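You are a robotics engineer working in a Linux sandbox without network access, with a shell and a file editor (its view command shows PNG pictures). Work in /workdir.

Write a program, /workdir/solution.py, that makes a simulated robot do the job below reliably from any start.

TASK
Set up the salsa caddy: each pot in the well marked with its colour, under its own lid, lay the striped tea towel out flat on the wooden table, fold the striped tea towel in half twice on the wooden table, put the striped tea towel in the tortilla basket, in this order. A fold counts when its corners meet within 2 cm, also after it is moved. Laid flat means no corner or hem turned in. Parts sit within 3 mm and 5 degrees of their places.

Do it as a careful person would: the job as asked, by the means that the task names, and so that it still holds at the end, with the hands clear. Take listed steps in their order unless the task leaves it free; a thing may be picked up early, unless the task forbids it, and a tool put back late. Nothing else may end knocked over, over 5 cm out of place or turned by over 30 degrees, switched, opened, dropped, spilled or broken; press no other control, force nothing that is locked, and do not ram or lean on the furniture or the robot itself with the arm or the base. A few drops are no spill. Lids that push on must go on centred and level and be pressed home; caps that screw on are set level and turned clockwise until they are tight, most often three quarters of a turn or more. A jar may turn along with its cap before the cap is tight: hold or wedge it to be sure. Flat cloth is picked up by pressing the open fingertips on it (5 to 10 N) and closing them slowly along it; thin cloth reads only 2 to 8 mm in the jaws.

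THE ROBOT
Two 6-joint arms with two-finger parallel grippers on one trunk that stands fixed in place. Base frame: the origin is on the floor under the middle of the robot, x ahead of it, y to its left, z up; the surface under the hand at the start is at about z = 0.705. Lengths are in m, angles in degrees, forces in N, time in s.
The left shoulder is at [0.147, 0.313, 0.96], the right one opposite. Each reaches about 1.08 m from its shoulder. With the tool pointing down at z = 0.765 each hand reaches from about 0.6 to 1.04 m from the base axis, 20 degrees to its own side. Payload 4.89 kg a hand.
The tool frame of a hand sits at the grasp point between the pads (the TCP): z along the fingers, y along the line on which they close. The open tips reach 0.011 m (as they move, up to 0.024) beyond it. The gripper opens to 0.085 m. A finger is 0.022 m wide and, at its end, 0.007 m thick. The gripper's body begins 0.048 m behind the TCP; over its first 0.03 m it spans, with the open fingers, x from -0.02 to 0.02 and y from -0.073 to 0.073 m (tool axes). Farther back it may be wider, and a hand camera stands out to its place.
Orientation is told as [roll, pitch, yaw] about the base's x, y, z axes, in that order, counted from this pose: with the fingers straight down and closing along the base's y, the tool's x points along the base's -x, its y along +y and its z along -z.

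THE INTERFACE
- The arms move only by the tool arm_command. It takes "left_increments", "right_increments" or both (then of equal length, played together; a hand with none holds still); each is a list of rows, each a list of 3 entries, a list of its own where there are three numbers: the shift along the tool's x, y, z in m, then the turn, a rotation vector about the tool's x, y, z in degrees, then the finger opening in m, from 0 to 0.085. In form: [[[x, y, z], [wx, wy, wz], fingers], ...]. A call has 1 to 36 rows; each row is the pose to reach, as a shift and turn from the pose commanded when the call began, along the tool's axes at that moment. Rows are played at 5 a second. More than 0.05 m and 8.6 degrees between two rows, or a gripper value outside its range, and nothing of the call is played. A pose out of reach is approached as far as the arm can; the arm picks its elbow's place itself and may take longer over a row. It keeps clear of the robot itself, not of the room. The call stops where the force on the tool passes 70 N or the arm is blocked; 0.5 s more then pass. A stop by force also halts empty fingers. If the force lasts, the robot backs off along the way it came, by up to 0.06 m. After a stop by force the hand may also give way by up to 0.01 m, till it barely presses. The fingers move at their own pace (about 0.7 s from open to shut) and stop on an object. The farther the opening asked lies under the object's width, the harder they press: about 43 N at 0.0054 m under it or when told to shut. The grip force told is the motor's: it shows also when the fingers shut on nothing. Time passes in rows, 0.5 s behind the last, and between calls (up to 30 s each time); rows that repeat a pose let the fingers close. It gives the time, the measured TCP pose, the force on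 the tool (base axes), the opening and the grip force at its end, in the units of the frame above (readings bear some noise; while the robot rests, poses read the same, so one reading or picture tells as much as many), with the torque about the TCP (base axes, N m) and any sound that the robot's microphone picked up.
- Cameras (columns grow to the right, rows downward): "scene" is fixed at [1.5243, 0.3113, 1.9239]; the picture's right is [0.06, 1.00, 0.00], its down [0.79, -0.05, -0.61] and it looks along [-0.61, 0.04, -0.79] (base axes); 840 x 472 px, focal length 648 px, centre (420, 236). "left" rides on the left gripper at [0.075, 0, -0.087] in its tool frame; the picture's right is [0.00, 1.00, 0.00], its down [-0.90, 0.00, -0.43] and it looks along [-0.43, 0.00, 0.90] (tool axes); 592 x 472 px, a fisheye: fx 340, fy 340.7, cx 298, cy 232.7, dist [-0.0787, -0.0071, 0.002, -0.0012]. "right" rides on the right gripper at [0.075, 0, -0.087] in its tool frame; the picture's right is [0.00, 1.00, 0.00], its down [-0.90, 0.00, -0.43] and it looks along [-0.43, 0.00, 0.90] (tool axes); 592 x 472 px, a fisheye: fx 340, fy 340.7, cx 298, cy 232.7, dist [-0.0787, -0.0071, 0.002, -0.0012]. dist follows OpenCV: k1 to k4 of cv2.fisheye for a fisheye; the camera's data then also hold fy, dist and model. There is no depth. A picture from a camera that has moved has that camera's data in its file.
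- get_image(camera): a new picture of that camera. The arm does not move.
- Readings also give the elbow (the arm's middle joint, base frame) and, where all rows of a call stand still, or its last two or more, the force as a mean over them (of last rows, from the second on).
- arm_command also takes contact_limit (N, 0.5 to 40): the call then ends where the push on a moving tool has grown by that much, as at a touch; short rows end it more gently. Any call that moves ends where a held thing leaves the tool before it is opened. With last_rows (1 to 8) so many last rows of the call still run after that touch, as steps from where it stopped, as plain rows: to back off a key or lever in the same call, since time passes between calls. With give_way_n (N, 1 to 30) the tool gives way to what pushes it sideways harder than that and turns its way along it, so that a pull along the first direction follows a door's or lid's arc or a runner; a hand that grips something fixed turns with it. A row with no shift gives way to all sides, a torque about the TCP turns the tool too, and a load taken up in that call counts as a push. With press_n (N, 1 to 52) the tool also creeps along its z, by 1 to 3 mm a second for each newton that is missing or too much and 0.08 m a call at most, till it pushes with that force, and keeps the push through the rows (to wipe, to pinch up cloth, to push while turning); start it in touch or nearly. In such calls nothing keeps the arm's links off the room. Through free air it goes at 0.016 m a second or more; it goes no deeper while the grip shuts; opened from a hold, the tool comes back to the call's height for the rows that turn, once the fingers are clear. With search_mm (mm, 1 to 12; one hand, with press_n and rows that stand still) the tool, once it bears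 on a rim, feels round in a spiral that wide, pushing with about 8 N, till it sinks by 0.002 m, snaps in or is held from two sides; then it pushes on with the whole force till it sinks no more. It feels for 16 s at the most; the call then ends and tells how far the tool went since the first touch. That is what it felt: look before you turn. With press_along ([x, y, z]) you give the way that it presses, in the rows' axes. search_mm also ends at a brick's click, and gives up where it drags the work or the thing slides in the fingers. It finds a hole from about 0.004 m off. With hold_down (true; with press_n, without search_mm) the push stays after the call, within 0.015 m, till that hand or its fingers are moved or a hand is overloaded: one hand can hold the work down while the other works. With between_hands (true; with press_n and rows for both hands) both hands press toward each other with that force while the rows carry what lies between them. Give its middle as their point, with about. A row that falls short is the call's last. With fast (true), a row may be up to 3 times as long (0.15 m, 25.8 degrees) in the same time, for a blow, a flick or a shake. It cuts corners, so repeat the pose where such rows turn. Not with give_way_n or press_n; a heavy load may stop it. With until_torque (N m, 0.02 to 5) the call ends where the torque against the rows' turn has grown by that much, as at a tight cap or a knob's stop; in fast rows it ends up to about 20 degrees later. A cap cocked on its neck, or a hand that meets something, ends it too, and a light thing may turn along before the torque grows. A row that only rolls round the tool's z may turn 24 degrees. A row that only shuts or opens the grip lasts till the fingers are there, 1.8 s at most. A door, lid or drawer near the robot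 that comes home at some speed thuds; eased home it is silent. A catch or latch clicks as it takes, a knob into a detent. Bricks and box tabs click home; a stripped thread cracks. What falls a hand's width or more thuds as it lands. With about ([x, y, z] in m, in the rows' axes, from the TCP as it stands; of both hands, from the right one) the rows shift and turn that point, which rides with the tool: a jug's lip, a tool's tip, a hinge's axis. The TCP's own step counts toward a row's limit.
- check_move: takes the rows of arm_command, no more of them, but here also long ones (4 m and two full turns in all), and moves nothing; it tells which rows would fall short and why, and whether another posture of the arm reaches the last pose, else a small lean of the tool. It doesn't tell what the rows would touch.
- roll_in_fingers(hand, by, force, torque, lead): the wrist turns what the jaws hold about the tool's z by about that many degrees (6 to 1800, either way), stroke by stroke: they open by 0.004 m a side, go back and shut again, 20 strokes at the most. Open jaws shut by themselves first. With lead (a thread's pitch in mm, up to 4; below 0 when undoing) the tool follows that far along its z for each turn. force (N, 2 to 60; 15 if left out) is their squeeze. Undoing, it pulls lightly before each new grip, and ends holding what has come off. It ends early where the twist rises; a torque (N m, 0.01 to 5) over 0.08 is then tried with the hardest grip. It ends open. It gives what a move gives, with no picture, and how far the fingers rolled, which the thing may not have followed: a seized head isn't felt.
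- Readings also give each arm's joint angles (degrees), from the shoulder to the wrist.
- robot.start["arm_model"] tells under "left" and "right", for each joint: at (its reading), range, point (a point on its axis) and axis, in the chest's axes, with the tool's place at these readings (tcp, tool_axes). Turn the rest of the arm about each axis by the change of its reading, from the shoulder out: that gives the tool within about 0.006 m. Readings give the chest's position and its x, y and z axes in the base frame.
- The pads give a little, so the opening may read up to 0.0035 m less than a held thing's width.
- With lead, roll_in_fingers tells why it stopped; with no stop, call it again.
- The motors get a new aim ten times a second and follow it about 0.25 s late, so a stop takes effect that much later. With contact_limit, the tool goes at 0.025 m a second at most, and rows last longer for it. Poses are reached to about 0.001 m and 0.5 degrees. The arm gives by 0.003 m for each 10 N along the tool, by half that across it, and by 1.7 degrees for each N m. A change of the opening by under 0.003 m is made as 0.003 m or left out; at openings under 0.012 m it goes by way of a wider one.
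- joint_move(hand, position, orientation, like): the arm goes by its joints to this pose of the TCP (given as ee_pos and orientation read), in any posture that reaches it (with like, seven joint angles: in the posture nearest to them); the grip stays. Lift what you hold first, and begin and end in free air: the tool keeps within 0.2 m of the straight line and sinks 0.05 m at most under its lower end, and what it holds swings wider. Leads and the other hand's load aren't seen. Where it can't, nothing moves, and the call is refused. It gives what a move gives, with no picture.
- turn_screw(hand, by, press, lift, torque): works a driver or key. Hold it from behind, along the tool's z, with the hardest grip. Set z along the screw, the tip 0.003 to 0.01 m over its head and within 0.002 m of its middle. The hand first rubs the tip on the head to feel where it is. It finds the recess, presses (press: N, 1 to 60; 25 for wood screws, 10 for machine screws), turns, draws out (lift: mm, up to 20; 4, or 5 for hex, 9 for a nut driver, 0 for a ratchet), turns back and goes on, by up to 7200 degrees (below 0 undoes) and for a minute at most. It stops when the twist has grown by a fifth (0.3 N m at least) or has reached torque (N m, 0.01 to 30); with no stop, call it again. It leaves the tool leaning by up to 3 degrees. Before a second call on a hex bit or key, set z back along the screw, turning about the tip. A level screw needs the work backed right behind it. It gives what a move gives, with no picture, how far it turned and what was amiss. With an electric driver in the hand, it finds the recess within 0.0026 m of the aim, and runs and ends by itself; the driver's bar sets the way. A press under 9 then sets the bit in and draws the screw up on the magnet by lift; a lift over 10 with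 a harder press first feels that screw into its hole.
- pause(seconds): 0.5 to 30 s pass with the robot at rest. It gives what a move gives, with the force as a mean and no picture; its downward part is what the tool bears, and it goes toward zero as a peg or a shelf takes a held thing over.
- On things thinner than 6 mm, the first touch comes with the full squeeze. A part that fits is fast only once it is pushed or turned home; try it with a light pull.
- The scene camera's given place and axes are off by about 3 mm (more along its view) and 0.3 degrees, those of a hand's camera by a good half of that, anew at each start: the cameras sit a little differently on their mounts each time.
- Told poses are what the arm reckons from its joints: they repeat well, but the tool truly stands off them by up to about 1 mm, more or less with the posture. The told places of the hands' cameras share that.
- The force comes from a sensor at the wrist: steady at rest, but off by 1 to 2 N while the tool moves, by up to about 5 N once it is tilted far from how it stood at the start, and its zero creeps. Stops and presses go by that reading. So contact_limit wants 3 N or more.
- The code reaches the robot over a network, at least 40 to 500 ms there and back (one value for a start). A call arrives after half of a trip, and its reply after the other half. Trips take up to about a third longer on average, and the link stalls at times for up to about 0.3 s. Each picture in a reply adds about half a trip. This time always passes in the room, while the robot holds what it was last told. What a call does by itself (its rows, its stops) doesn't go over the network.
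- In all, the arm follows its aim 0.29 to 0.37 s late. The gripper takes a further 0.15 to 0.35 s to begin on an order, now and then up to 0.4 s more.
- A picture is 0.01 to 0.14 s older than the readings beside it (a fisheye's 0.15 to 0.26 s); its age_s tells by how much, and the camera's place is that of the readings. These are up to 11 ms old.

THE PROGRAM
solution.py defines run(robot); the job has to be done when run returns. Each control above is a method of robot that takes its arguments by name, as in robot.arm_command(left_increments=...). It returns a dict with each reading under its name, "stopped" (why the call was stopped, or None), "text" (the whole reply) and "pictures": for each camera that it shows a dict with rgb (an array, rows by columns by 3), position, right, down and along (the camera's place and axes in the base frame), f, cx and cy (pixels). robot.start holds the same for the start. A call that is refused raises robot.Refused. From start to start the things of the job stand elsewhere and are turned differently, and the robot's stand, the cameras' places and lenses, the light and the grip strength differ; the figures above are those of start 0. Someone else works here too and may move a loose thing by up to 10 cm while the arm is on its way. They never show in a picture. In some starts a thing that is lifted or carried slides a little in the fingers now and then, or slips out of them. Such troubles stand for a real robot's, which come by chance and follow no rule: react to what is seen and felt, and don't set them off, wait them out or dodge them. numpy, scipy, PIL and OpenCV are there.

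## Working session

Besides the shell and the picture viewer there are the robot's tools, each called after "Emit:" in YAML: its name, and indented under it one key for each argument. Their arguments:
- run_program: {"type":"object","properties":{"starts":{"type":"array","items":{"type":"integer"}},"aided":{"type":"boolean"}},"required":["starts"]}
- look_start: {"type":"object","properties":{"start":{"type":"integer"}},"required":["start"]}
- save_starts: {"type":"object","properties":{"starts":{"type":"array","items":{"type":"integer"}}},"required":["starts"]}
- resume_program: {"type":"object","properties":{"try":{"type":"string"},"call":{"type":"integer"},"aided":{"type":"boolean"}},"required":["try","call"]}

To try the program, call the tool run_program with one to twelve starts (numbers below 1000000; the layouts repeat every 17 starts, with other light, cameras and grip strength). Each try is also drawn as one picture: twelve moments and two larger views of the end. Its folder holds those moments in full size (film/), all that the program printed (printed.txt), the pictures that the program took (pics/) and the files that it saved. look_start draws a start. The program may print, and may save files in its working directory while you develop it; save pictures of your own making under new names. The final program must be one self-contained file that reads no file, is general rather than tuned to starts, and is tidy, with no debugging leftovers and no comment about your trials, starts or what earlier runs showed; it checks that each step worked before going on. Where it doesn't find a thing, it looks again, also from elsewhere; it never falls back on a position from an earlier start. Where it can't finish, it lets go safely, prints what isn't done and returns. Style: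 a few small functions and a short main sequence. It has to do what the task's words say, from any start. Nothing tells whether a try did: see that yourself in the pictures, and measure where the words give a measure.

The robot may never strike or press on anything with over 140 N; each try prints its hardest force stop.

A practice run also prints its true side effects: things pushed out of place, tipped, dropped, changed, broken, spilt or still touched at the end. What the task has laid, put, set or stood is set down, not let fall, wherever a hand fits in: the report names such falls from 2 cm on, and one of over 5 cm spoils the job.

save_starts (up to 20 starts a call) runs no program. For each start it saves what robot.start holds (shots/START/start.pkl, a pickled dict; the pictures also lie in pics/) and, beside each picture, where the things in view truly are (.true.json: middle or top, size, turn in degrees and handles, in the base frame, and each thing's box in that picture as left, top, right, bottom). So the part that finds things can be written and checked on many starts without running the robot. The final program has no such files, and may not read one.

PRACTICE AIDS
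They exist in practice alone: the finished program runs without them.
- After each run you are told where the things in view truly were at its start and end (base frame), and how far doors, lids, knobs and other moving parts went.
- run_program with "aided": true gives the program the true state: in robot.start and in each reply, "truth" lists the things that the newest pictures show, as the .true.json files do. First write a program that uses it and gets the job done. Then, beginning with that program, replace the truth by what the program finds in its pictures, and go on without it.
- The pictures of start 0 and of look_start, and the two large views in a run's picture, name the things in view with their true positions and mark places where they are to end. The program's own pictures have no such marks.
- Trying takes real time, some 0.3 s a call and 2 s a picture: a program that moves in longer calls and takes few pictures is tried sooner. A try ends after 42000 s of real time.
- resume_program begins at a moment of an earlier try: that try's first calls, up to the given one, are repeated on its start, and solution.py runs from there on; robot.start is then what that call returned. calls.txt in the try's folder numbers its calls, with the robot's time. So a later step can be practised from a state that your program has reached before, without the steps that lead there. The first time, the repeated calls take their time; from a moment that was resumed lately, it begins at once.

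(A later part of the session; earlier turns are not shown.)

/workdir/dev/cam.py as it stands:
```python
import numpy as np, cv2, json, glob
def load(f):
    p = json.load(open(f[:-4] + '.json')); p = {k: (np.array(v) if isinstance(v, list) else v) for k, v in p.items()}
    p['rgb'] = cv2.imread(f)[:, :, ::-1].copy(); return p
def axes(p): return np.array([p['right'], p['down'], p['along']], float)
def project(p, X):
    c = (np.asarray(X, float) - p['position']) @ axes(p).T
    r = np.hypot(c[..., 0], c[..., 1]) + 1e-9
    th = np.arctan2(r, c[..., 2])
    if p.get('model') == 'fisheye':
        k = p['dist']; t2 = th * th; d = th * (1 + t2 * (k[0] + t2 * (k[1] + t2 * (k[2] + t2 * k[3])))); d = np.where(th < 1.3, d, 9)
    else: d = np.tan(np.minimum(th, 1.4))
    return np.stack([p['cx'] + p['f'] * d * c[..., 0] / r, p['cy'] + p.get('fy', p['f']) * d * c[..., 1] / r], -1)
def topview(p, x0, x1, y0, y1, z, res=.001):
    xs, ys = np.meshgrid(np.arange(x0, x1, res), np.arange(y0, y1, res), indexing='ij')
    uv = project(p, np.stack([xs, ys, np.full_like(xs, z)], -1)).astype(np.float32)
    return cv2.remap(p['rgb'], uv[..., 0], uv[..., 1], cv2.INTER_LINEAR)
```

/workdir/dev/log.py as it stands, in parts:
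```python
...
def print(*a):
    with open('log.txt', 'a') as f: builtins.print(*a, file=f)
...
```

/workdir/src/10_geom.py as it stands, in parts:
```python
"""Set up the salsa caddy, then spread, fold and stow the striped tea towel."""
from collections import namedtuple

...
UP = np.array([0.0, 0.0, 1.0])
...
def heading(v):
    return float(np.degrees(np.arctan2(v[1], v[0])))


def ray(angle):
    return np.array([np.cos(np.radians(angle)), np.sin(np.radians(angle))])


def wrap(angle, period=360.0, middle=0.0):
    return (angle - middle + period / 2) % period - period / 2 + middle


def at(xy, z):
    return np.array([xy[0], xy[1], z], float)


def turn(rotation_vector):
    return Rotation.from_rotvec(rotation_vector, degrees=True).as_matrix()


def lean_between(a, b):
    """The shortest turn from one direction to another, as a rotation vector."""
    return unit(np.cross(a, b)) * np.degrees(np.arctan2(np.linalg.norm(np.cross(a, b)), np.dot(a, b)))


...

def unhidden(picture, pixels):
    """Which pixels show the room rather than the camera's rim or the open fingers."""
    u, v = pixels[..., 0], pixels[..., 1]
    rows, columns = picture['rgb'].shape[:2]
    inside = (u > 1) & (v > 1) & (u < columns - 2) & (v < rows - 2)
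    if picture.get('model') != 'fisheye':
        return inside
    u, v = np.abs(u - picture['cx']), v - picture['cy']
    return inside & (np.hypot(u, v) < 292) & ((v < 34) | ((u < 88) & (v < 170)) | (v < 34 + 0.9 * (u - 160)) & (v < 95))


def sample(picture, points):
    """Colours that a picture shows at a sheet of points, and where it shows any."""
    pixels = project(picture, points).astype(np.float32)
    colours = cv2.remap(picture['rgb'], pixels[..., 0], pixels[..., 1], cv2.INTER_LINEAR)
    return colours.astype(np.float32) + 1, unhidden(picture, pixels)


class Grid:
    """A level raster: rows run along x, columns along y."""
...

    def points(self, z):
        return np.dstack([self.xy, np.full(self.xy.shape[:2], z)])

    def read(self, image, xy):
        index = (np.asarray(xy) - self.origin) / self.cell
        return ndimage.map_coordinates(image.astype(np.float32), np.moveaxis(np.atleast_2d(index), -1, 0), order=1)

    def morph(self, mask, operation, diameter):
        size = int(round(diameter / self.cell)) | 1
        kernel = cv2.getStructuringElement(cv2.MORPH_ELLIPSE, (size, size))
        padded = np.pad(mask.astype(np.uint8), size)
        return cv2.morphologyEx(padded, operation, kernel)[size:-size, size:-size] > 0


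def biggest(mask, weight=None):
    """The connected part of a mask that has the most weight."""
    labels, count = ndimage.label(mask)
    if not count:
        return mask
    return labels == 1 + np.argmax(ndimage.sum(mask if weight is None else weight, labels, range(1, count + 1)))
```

View /workdir/viz/a.png

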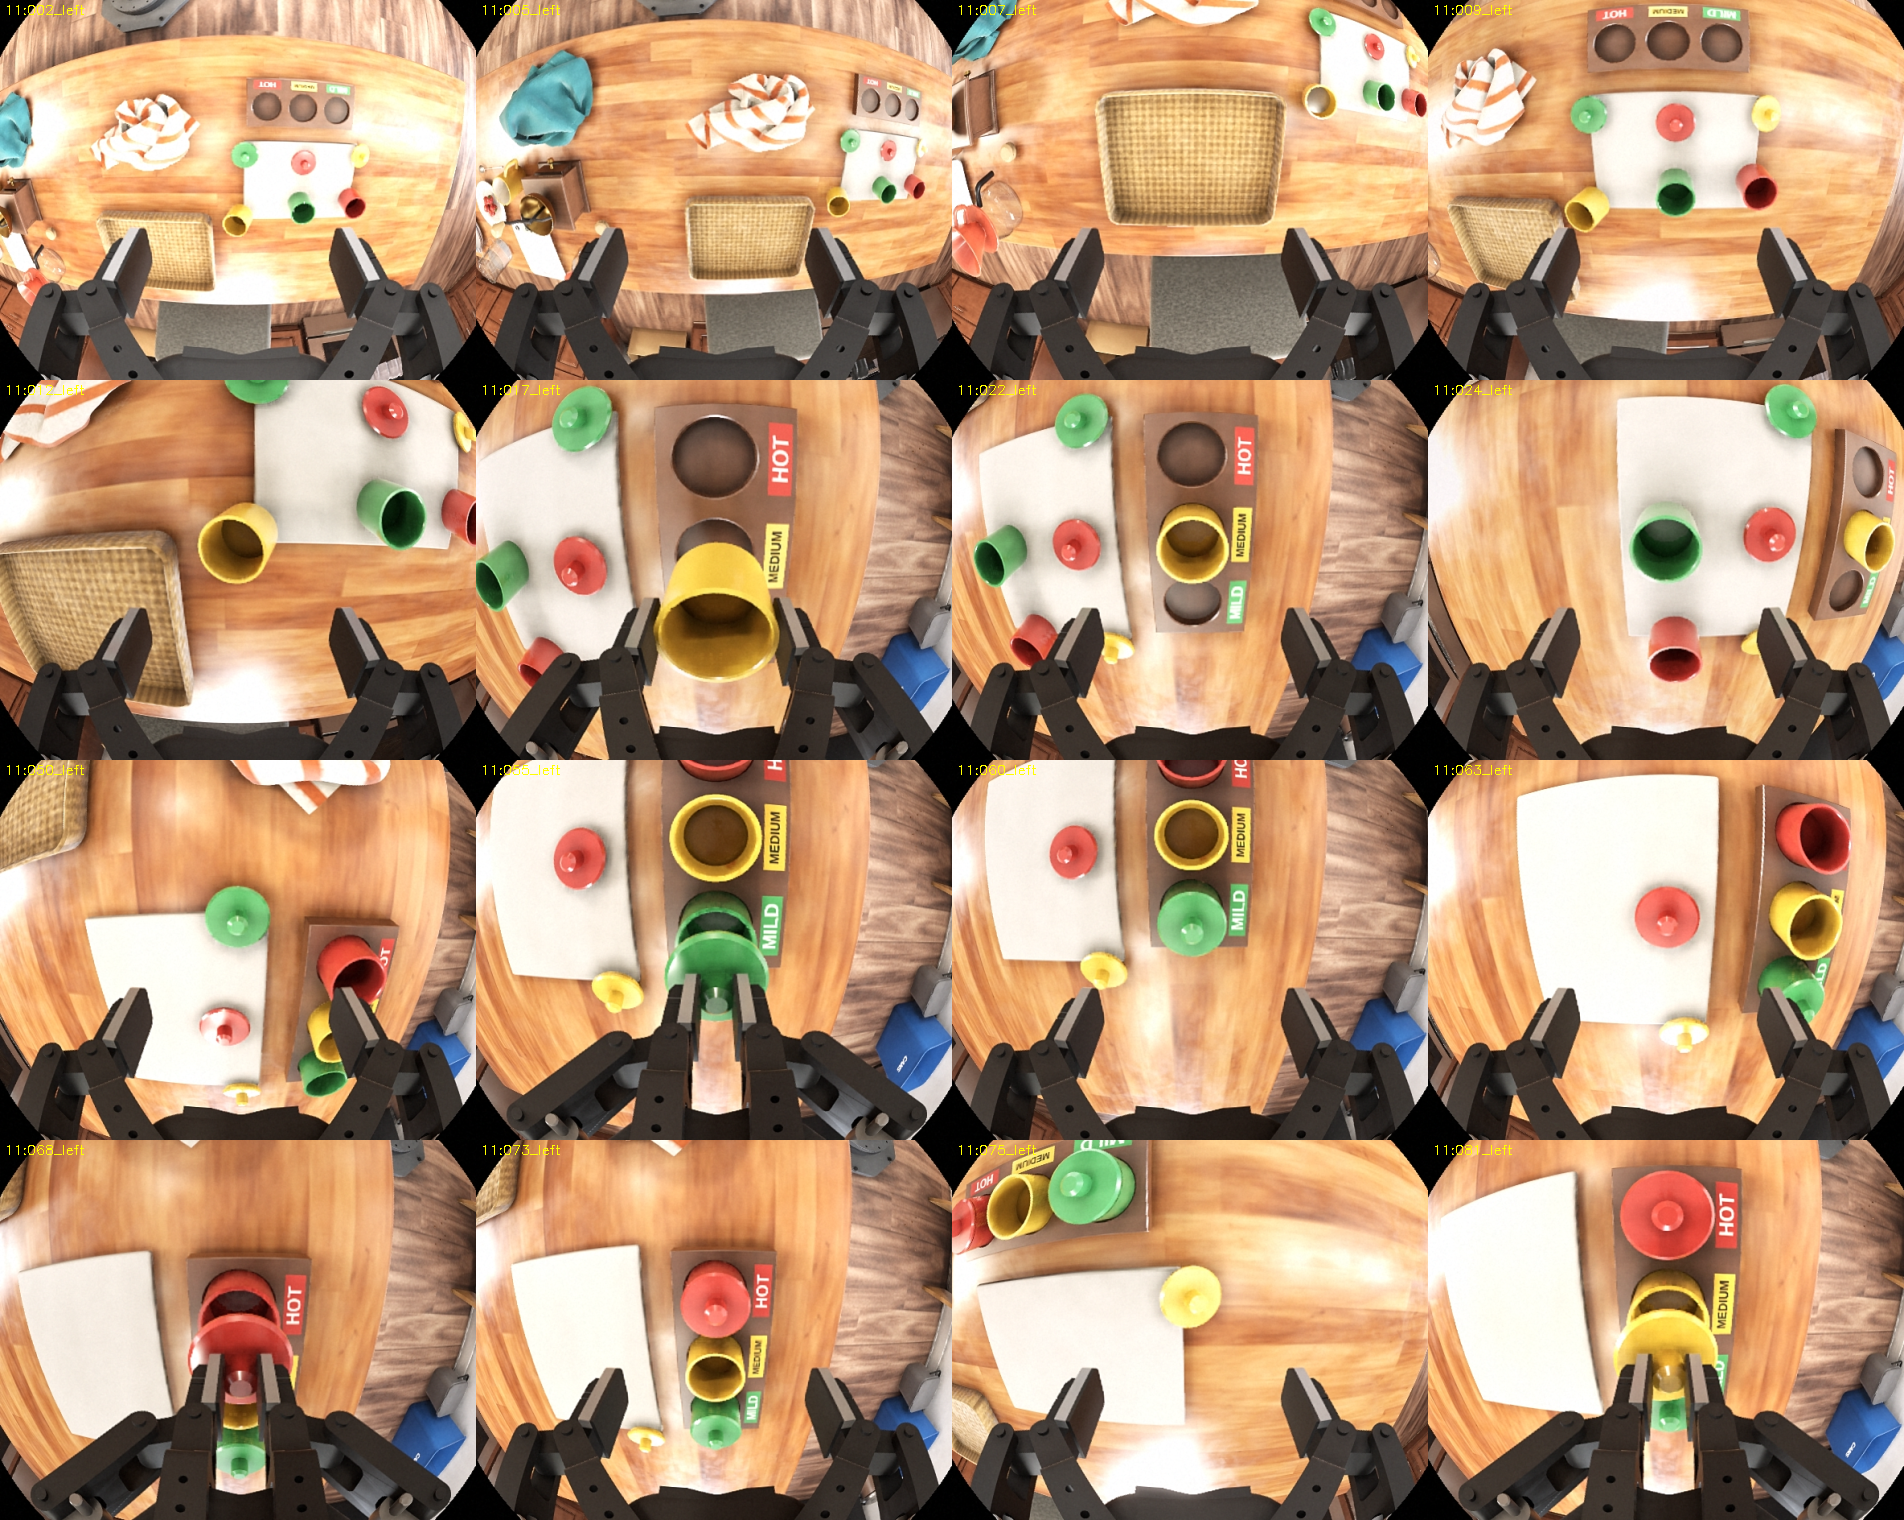

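```bash
cd /workdir
f(){ sed -n "/^#$2 /,/^#$3 /p" runs/007_start$1/log.txt | cut -c1-210; echo; }; f 1 52 55; f 2 52 55; f 10 42 44; f 10 52 54; f 14 11 13; f 7 42 44;  f 8 42 44; echo TILTED; for s in 0 5 11 13 14 2; do grep -A16 -E "^(POT|LID).*'tilt': [12][0-9]" runs/007_start$s/log.txt | grep -E "^(POT|LID)|salsa.* \[0\.[0-9]+, 0\.[0-9]+, 0\.(79|8)" | cut -c1-130; done
```

```text
#52 PIC left
   now [0.739 0.53  0.728]
#53 t=122/380 l [0.7394,0.5295,0.7549] o=[0.0,0.2,89.8] F=[0.2,0.1,0.8] w=0.0505 g=0.1  
#54 t=123/384 l [0.7394,0.5296,0.7547] o=[0.0,0.2,89.8] F=[0.3,-0.2,0.8] w=0.0081 g=0.2  
#55 t=126/388 l [0.6244,0.4502,0.841] o=[-0.1,0.1,89.8] F=[0.1,-0.2,0.0] w=0.0081 g=0.1  

#52 PIC left
   now [0.624 0.647 0.728]
#53 t=108/347 l [0.6244,0.6465,0.7548] o=[0.0,0.1,-90.1] F=[0.2,0.3,0.4] w=0.0505 g=0.1  
#54 t=110/352 l [0.6244,0.6465,0.7548] o=[0.1,0.1,-90.1] F=[0.0,0.4,0.1] w=0.0084 g=0.2  
#55 t=113/357 l [0.5248,0.5501,0.8409] o=[0.2,0.2,-90.1] F=[-0.2,0.5,-0.6] w=0.0084 g=0.0  

#42 t=68/183 l [0.7567,0.3962,0.753] o=[0.1,0.2,-0.1] F=[-0.3,-0.4,1.1] w=0.0499 g=0.0  
#43 t=70/189 l [0.7571,0.3962,0.755] o=[0.2,0.0,-0.1] F=[-0.3,-0.7,4.5] w=0.0163 g=21.5  
#44 t=72/194 l [0.7345,0.4287,0.84] o=[0.0,-0.2,-15.2] F=[0.0,-0.4,0.8] w=0.008 g=0.0  stopped in row 7 (left hand): the held thing left the tool; the commanded pose is now the measured one

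#52 t=84/222 l [0.7419,0.5523,0.7544] o=[0.1,-0.2,-90.0] F=[0.0,0.6,0.5] w=0.0509 g=0.1  
#53 t=86/226 l [0.742,0.5523,0.7543] o=[0.2,-0.2,-90.0] F=[0.3,0.4,0.8] w=0.016 g=17.8  
#54 t=88/232 l [0.6876,0.5047,0.8397] o=[0.1,0.1,-90.0] F=[0.9,0.3,0.4] w=0.0083 g=0.0  stopped in row 7 (left hand): the held thing left the tool; the commanded pose is now the measured one

#11 t=17/45 l [0.7644,0.5526,0.758] o=[-0.1,0.0,-90.0] F=[0.3,0.5,0.3] w=0.0853 g=0.1  
#12 t=20/52 l [0.7644,0.5527,0.7578] o=[-0.1,0.0,-90.0] F=[0.3,0.7,0.0] w=0.054 g=25.9  
#13 t=22/58 l [0.6942,0.5775,0.8269] o=[0.4,-0.1,-90.1] F=[0.4,0.0,0.6] w=0.044 g=0.1  stopped in row 6 (left hand): the held thing left the tool; the commanded pose is now the measured one

#42 t=73/215 l [0.6773,0.5137,0.7537] o=[0.2,0.0,90.1] F=[0.4,0.6,0.3] w=0.0504 g=0.1  
#43 t=75/219 l [0.6774,0.5137,0.7537] o=[0.1,0.0,90.1] F=[-0.1,0.9,0.4] w=0.0156 g=29.1  
#44 t=76/223 l [0.6575,0.5368,0.8399] o=[-0.2,0.0,90.1] F=[0.9,0.1,0.8] w=0.0085 g=0.1  stopped in row 6 (left hand): the held thing left the tool; the commanded pose is now the measured one

#42 t=73/206 l [0.6017,0.4636,0.7534] o=[0.1,-0.1,-90.1] F=[-0.4,-0.3,0.1] w=0.05 g=0.1  
#43 t=75/211 l [0.6018,0.4636,0.7535] o=[0.1,-0.1,-90.1] F=[-0.7,-0.4,0.2] w=0.016 g=29.7  
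#44 t=80/222 l [0.4752,0.6397,0.8397] o=[0.1,-0.1,-90.1] F=[-0.3,-0.3,-0.4] w=0.016 g=29.3  

TILTED
POT 2 {'name': 'salsa pot', 'centre': [0.729, 0.808, 0.735], 'size': [0.054, 0.054, 0.048], 'yaw': -21.0, 'tilt': 15, 'foot_top_z'
      salsa pot [0.525, 0.599, 0.793] 4 [0.767, 0.819]
POT 2 {'name': 'salsa pot', 'centre': [0.668, 0.665, 0.736], 'size': [0.054, 0.054, 0.048], 'yaw': 127.0, 'tilt': 19, 'foot_top_z'
      salsa pot [0.475, 0.452, 0.802] 1 [0.778, 0.826]
LID 0 {'name': 'salsa lid', 'centre': [0.574, 0.394, 0.726], 'size': [0.054, 0.054, 0.029], 'yaw': -50.0, 'tilt': 19, 'foot_top_z'
      salsa lid [0.474, 0.588, 0.814] 3 [0.798, 0.831]
LID 2 {'name': 'salsa lid', 'centre': [0.568, 0.658, 0.726], 'size': [0.054, 0.054, 0.029], 'yaw': 167.0, 'tilt': 21, 'foot_top_z'
      salsa lid [0.475, 0.518, 0.817] 1 [0.802, 0.832]
POT 0 {'name': 'salsa pot', 'centre': [0.766, 0.445, 0.735], 'size': [0.054, 0.054, 0.048], 'yaw': 34.0, 'tilt': 17, 'foot_top_z':
      salsa pot [0.523, 0.571, 0.794] 1 [0.769, 0.819]
LID 2 {'name': 'salsa lid', 'centre': [0.621, 0.712, 0.726], 'size': [0.054, 0.054, 0.029], 'yaw': -20.0, 'tilt': 19, 'foot_top_z'
      salsa lid [0.525, 0.569, 0.813] 5 [0.795, 0.83]
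POT 0 {'name': 'salsa pot', 'centre': [0.825, 0.442, 0.735], 'size': [0.054, 0.054, 0.048], 'yaw': -44.0, 'tilt': 14, 'foot_top_z'
      salsa pot [0.624, 0.569, 0.8] 0 [0.776, 0.824]
POT 2 {'name': 'salsa pot', 'centre': [0.819, 0.721, 0.734], 'size': [0.054, 0.054, 0.048], 'yaw': -65.0, 'tilt': 13, 'foot_top_z'
      salsa pot [0.624, 0.5, 0.802] 0 [0.778, 0.826]
POT 2 {'name': 'salsa pot', 'centre': [0.803, 0.765, 0.735], 'size': [0.054, 0.054, 0.048], 'yaw': -173.0, 'tilt': 17, 'foot_top_z
      salsa pot [0.574, 0.55, 0.796] 4 [0.771, 0.822]
LID 2 {'name': 'salsa lid', 'centre': [0.718, 0.761, 0.726], 'size': [0.054, 0.054, 0.029], 'yaw': -48.0, 'tilt': 20, 'foot_top_z'
      salsa lid [0.574, 0.62, 0.813] 3 [0.796, 0.829]
POT 0 {'name': 'salsa pot', 'centre': [0.716, 0.495, 0.735], 'size': [0.054, 0.054, 0.048], 'yaw': -168.0, 'tilt': 16, 'foot_top_z
      salsa pot [0.525, 0.621, 0.801] 0 [0.777, 0.825]
LID 2 {'name': 'salsa lid', 'centre': [0.637, 0.769, 0.725], 'size': [0.054, 0.054, 0.029], 'yaw': -113.0, 'tilt': 15, 'foot_top_z
      salsa lid [0.525, 0.621, 0.812] 8 [0.793, 0.831]
```

```bash
cd /workdir
cat > dev/data7.py <<'E'
import glob,json,re,numpy as np,sys
sys.path.insert(0,'/workdir/dev')
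from cam import load
STARTS=(0,1,2,5,8,10,11,13,14,7)
def shots(s,run='007'):
    P=[f for f in sorted(glob.glob(f'/workdir/runs/{run}_start{s}/pics/*.png')) if '/000_' not in f]; T=sorted(glob.glob(f'/workdir/runs/{run}_start{s}/truth*.json'))
    assert len(P)==len(T),(len(P),len(T))
    return [(p,json.load(open(t))) for p,t in zip(P,T)]
E
cat > t2.py <<'E'
import sys; sys.path.insert(0,'dev')
from data7 import *
exec(open('src/10_geom.py').read())
for s in STARTS:
    S=shots(s); o=''
    for k in range(6):
        f,T=S[5+3*k]; p=load(f); A=np.array([p['right'],p['down'],p['along']])
        z=-.4305*p['down']+.9026*p['along']; x=np.cross(p['right'],z); tcp=p['position']-.075*x+.087*z
        t=min((t for t in T if t['name']==('salsa pot','salsa lid')[k>2]),key=lambda t:np.linalg.norm(t['centre']-tcp))
        d=np.array([x,p['right'],z])@(t['centre']-tcp)*1000
        o+=f" | {d.round(0).astype(int).tolist()} {t['tilt']}" if np.linalg.norm(d)<45 else ' | -'
    print(s,o)
ims=[]
for s in STARTS:
    S=shots(s); row=[]
    for k in (3,19):
        p=load(S[k][0]); im=p['rgb'][:300,100:500]
        hsv=cv2.cvtColor(cv2.GaussianBlur(im,(0,0),.8).astype(np.float32)/255,cv2.COLOR_RGB2HSV)
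        h=wrap(hsv[...,0],360,60); v=cv2.applyColorMap(np.clip((h+10)*3,0,255).astype(np.uint8),cv2.COLORMAP_JET)
        v=(v*np.clip(hsv[...,1:2]*1.5,0,1)).astype(np.uint8)
        row+=[im[...,::-1],v]
    ims.append(np.hstack(row))
cv2.imwrite('viz/a.png',np.vstack([ims[i] for i in (0,2,4,6,7,9)]))
E
python3 t2.py
```

```text
0  | [0, 0, 20] 0 | [1, 1, 20] 0 | [-1, -1, 25] 4 | [0, 1, 24] 0 | [-2, 0, 25] 0 | [-1, 1, 32] 0
1  | [-1, 0, 20] 0 | [-1, 0, 21] 0 | [0, 0, 20] 0 | [0, 0, 26] 0 | - | [-2, 0, 27] 0
2  | [1, 0, 19] 0 | [0, 0, 21] 0 | [0, 0, 18] 0 | [1, 0, 25] 0 | - | [1, 0, 29] 8
5  | [0, 0, 20] 0 | [-1, 0, 20] 0 | [-2, -1, 17] 1 | [0, 0, 27] 3 | [-1, -1, 26] 0 | [1, -1, 23] 1
8  | [0, 0, 20] 0 | [1, 0, 19] 0 | [1, 0, 20] 0 | [0, 0, 26] 0 | [0, 0, 26] 0 | [0, 0, 25] 0
10  | [0, 0, 25] 0 | [1, 0, 21] 0 | [1, 0, 20] 0 | - | - | [-1, 1, 25] 0
11  | [-1, 1, 26] 1 | [1, 0, 21] 0 | [0, 0, 20] 0 | [0, 0, 27] 0 | [-1, 0, 25] 0 | [1, 0, 27] 5
13  | [1, 1, 20] 0 | [1, 0, 20] 0 | [0, 0, 19] 0 | [0, 1, 26] 0 | [-1, 0, 26] 0 | [-1, 0, 26] 0
14  | - | [0, 0, 20] 0 | [1, -1, 24] 4 | [0, -1, 26] 0 | [0, 0, 26] 0 | [1, -1, 27] 3
7  | [-1, 1, 20] 0 | [1, 0, 21] 0 | [-1, 0, 20] 0 | - | [0, 0, 25] 0 | [0, 0, 25] 0
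```

View /workdir/viz/a.png

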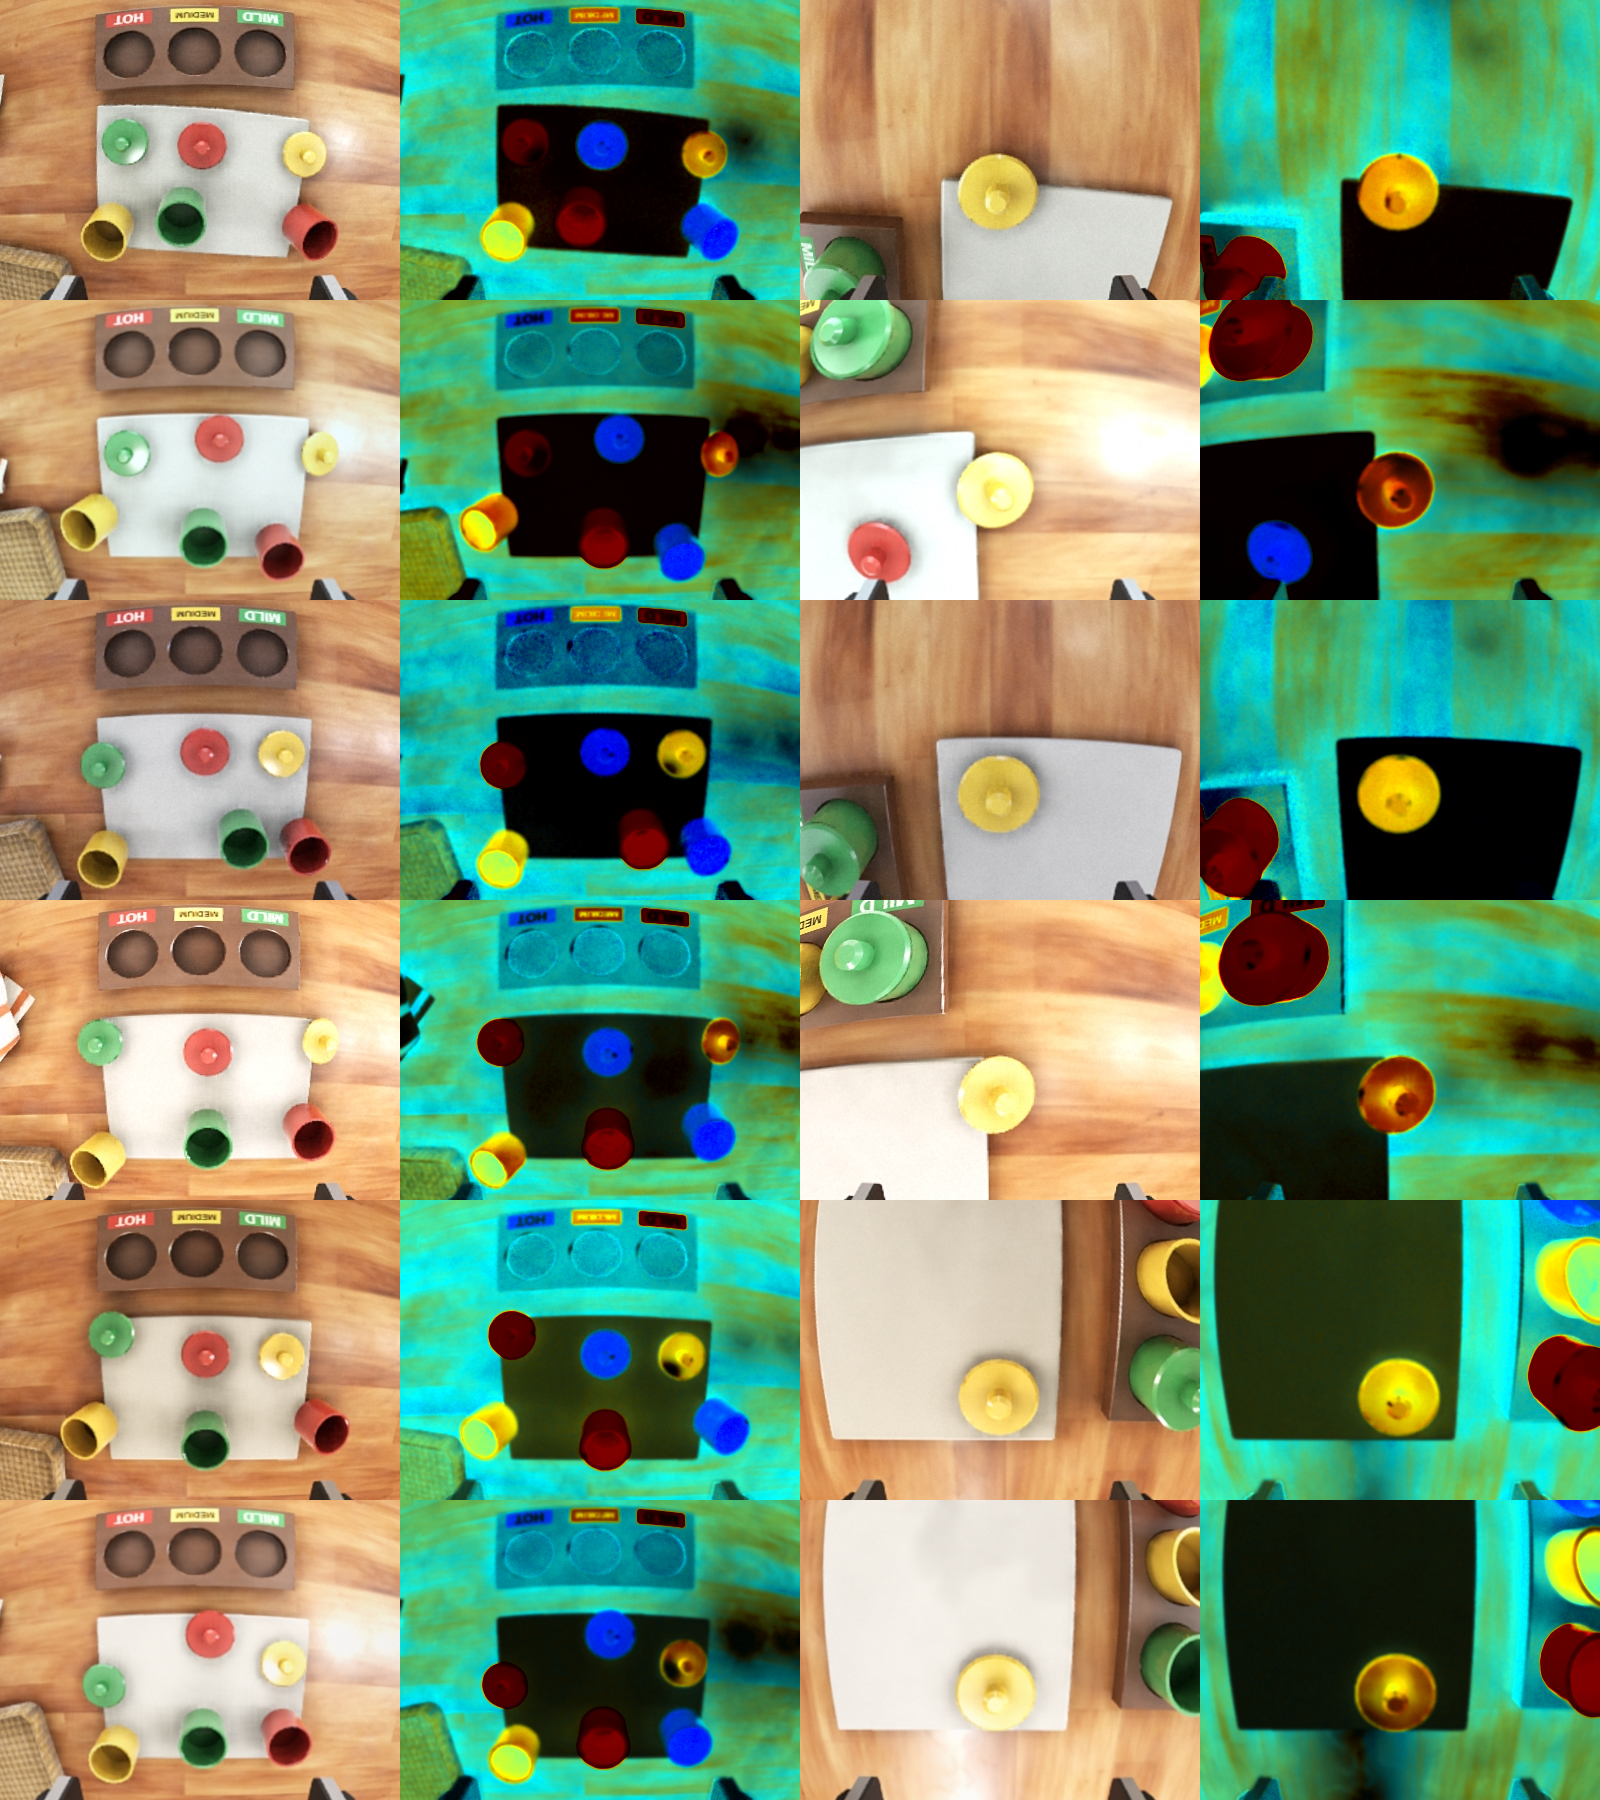

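```bash
cd /workdir && python3 - <<'E'
s=open('src/10_geom.py').read()
s=s.replace('''    def points(self, z):''','''    @classmethod
    def around(cls, xy, half, cell):
        return cls((xy[0] - half, xy[0] + half), (xy[1] - half, xy[1] + half), cell)

    def points(self, z):''')
s=s.replace('''def biggest(''','''def parts(mask):
    labels, count = ndimage.label(mask)
    return [labels == k for k in range(1, count + 1)]


def biggest(''')
s=s.replace('''    def morph(self''','''    def depth(self, mask):
        """The distance to the mask's border, negative outside it."""
        inside, outside = (cv2.distanceTransform(np.pad(m, 1, constant_values=edge).astype(np.uint8), cv2.DIST_L2, 5)
                           for m, edge in ((mask, False), (~mask, True)))
        return (np.where(inside > 0, inside - 0.5, 0.5 - outside))[1:-1, 1:-1] * self.cell

    def border(self, mask):
        """Points along the mask's outer borders."""
        contours, _ = cv2.findContours(mask.astype(np.uint8), cv2.RETR_EXTERNAL, cv2.CHAIN_APPROX_NONE)
        return self.origin + np.vstack([c[:, 0, ::-1] for c in contours] + [np.zeros((0, 2))]) * self.cell

    def morph(self''')
s=s.replace('''def unhidden(''','''def onto_level(picture, points, z):
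    """Where the lines of sight through some points meet the level z."""
    eye = np.array(picture['position'], float)
    return eye[:2] + (points[..., :2] - eye[:2]) * ((z - eye[2]) / (points[..., 2:] - eye[2]))


def unhidden(''')
open('src/10_geom.py','w').write(s)
E
cat > src/30_ware.py <<'E'


# ---------------------------------------------------------------- seeing the caddy, pots and lids

TABLE = 0.705
COLOURS = ('red', 'yellow', 'green')
CADDY_TOP, WELL_FLOOR, WELL_RADIUS, WELL_SPACING, LABEL_TO_WELL = TABLE + 0.024, TABLE + 0.012, 0.0277, 0.07, 0.0425
POT_HEIGHT, POT_BORE = 0.048, 0.0235
RINGS = {'pot': ((-0.024, 0.0265), (0.024, 0.027)),                 # (height above the middle, radius)
         'lid': ((-0.0145, 0.0228), (-0.0082, 0.027), (-0.0052, 0.027), (0.0145, 0.0075))}
AROUND = ray(np.arange(0, 360, 6)).T
Ware = namedtuple('Ware', 'kind colour middle axis')


def tint(rgb, colour):
    """How strongly pixels show a colour; about 0 for wood and white, 0.3 and more for the glazes."""
    r, g, b = np.moveaxis(ndimage.gaussian_filter(rgb, (0.7, 0.7, 0)), -1, 0)
    strength = {'red': r - g - 1.5 * np.abs(g - b), 'green': 1.3 * np.minimum(g - r, g - b),
                'yellow': g - b - np.maximum(0.8 * (r - g), 3 * (g - r))}[colour]
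    return np.maximum(strength / (np.maximum(r, g) + 12), 0)


def find_wells(picture, grid):
    """The middle of each colour's well and the direction from its label to it, from the row of labels."""
    rgb, seen = sample(picture, grid.points(CADDY_TOP))
    labels = {colour: [] for colour in COLOURS}
    for colour in COLOURS:
        for part in parts(grid.morph(grid.morph(seen & (tint(rgb, colour) > 0.24), cv2.MORPH_CLOSE, 0.004), cv2.MORPH_OPEN, 0.003)):
            middle, sides, _ = cv2.minAreaRect(np.float32(grid.xy[part]))
            if 0.04 < max(sides) < 0.06 and 0.009 < min(sides) < 0.024:
                labels[colour].append(np.array(middle))
    for row in map(np.array, product(*labels.values())):
        middle = row.mean(0)
        along = np.linalg.svd(row - middle)[2][0]
        places = np.sort((row - middle) @ along)
        if np.abs(np.diff(places) - WELL_SPACING).max() < 0.006 and np.ptp((row - middle) @ ray(heading(along) + 90)) < 0.006:
            across = ray(heading(along) + 90)
            darker = [np.median(grid.read(rgb.sum(-1), row + side * 0.045 * across)) for side in (1, -1)]
            across *= 1 if darker[0] < darker[1] else -1
            return dict(zip(COLOURS, row + LABEL_TO_WELL * across)), across
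    return None


def find_mouth(picture, near, z, radius, reach=0.012):
    """The middle of a round opening that is darker than its rim, or None."""
    grid = Grid.around(near, radius + reach + 0.004, 0.0004)
    shade = ndimage.gaussian_filter(np.log(sample(picture, grid.points(z))[0].sum(-1) + 30), 1.0)
    trials = Grid.around(near, reach, 0.0008).xy.reshape(-1, 2)
    for spread in (0.0012, 0.0004):
        inner, outer = (grid.read(shade, trials[:, None] + (radius + side * 0.001) * AROUND) for side in (-1, 1))
        scores = np.tanh((outer - inner) / 0.25).mean(1)
        best = trials[np.argmax(scores)]
        trials = Grid.around(best, spread, spread / 6).xy.reshape(-1, 2)
    return best if scores.max() > 0.3 else None


def outline(picture, ware):
    """Border points of a pot's or lid's colour, on the level of its middle."""
    grid = Grid.around(ware.middle, 0.065, 0.0005)
    rgb, seen = sample(picture, grid.points(ware.middle[2]))
    strength, beyond = tint(rgb, ware.colour), outside(picture, ware, grid.xy[::4, ::4], ware.middle[2])
    own, other = np.percentile(strength[::4, ::4][beyond < -0.003], 35), np.median(strength[::4, ::4][beyond > 0.008])
    mask = grid.morph(grid.morph(strength > max((own + other) / 2, 0.12), cv2.MORPH_CLOSE, 0.002), cv2.MORPH_OPEN, 0.002)
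    return grid.border(mask)[::3]


def outside(picture, ware, xy, z):
    """How far points of the level z lie outside the silhouette of a pot or lid."""
    circle = at(AROUND.T, np.zeros(len(AROUND))).T @ turn(lean_between(UP, ware.axis)).T
    rings = np.vstack([ware.middle + height * ware.axis + radius * circle for height, radius in RINGS[ware.kind]])
    return (xy @ AROUND.T - (onto_level(picture, rings, z) @ AROUND.T).max(0)).max(-1)


def fit(ware, pictures, shift=0.01, tilt=20.0):
    """The pose that suits the outlines best, and the share of the silhouettes that they confirm."""
    z, basis = ware.middle[2], turn(lean_between(UP, ware.axis))
    borders = [outline(picture, ware) for picture in pictures]

    def posed(x):
        return ware._replace(middle=ware.middle + x[:3] / 1000, axis=basis @ turn([x[3], x[4], 0]) @ UP)

    def misses(x, points):
        distances = np.concatenate([outside(picture, posed(x), p, z) for picture, p in zip(pictures, points)])
        return np.r_[np.arctan(distances / (2 * scale)) * 2 * scale / 0.002, x[:3] / 1000 / shift, x[3:] / tilt]

    x = np.zeros(5)
    for scale in (0.004, 0.0015, 0.0006):
        points = [b[np.abs(outside(picture, posed(x), b, z)) < 3 * scale] for picture, b in zip(pictures, borders)]
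        x = least_squares(misses, x, args=(points,), max_nfev=12, xtol=1e-3, ftol=1e-3, diff_step=None).x
    shares = []
    for picture, border in zip(pictures, borders):
        offsets = border[np.abs(outside(picture, posed(x), border, z)) < 0.0013] - onto_level(picture, posed(x).middle, z)
        shares.append(len(np.unique(np.argmax(offsets @ AROUND.T, -1))) / len(AROUND))
    return posed(x), min(shares)


def find_ware(picture, grid):
    """All pots and lids that a picture shows, roughly placed."""
    z = TABLE + 0.03
    rgb, seen = sample(picture, grid.points(z))
    found = []
    for colour in COLOURS:
        mask = ndimage.binary_fill_holes(grid.morph(seen & (tint(rgb, colour) > 0.24), cv2.MORPH_CLOSE, 0.008))
        depth = grid.depth(mask)
        while depth.max() > 0.016:
            xy = grid.xy[depth > depth.max() - 0.003]
            xy = xy[np.linalg.norm(xy - grid.xy[np.unravel_index(depth.argmax(), depth.shape)], axis=1) < 0.02].mean(0)
            distance = np.linalg.norm(grid.xy - xy, axis=-1)
            brightness = rgb.max(-1)[mask & (distance < 0.03)]
            hollow = np.mean(brightness < 0.6 * np.percentile(brightness, 90)) > 0.15
            found.append(Ware('pot' if hollow else 'lid', colour, at(onto_level(picture, at(xy, z), z if hollow else z - 0.008), z if hollow else z - 0.008), UP))
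            depth[distance < 0.042] = 0
    return found
E
sed -i 's/^from collections import namedtuple/from collections import namedtuple\nfrom itertools import product/' src/10_geom.py
cat > t2.py <<'E'
import sys,time,glob; sys.path.insert(0,'dev')
from data7 import *
exec(''.join(open(f).read() for f in sorted(glob.glob('src/*.py'))))
np.set_printoptions(precision=1,suppress=True,linewidth=200)
def tr(T,w): return min((t for t in T if t['name']=='salsa '+w.kind),key=lambda t:np.linalg.norm(t['centre']-w.middle))
def tl(w): return np.degrees(np.arccos(w.axis[2]))
for s in STARTS:
    S=shots(s); print('==',s)
    for k in (0,3):
        p=load(S[k][0]); T=S[k][1]; g=Grid((.3,1.),(.25,1.),.0015); c=np.array([t for t in T if t['name']=='salsa caddy'][0]['centre'])
        t0=time.time(); W=find_wells(p,g); F=find_ware(p,g)
        print(' wells',W and ((np.array(list(W[0].values()))-c[:2]-[[.0075,-.07],[.0075,0],[.0075,.07]])*1000).ravel(), 'mouth',W and [None if m is None else ((m-c[:2]-[.0075,d])*1000).round(1).tolist() for m,d in zip([find_mouth(p,w,CADDY_TOP,WELL_RADIUS) for w in W[0].values()],(-.07,0,.07))],len(F),round(time.time()-t0,1))
    for k in range(6):
        q=load(S[4+3*k][0]); T=S[4+3*k][1]; kind=('pot','lid')[k>2]; col=('yellow','green','red','green','red','yellow')[k]
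        w=[w for w in F if w[:2]==(kind,col)]
        if len(w)!=1: print('  MISSING',kind,col,len(w)); continue
        t0=time.time(); a,sa=fit(w[0],[p]); b,sb=fit(a,[q]); d,sd=fit(b,[p,q]); t=tr(T,b)
        print(f'  {kind} {col:6s} tilt {t["tilt"]:2d}',*[f'| {(e.middle-t["centre"])*1000} {tl(e):.0f}@{heading(e.axis):.0f} {sh:.2f}' for e,sh in ((a,sa),(b,sb),(d,sd))],round(time.time()-t0,1))
E
python3 t2.py
```

```text
== 0Traceback (most recent call last):
  File "/workdir/t2.py", line 10, in <module>
    p=load(S[k][0]); T=S[k][1]; g=Grid((.3,1.),(.25,1.),.0015); c=np.array([t for t in T if t['name']=='salsa caddy'][0]['centre'])
                                                                           ~~~~~~~~~~~~~~~~~~~~~~~~~~~~~~~~~~~~~~~~~~^^^
IndexError: list index out of range
```

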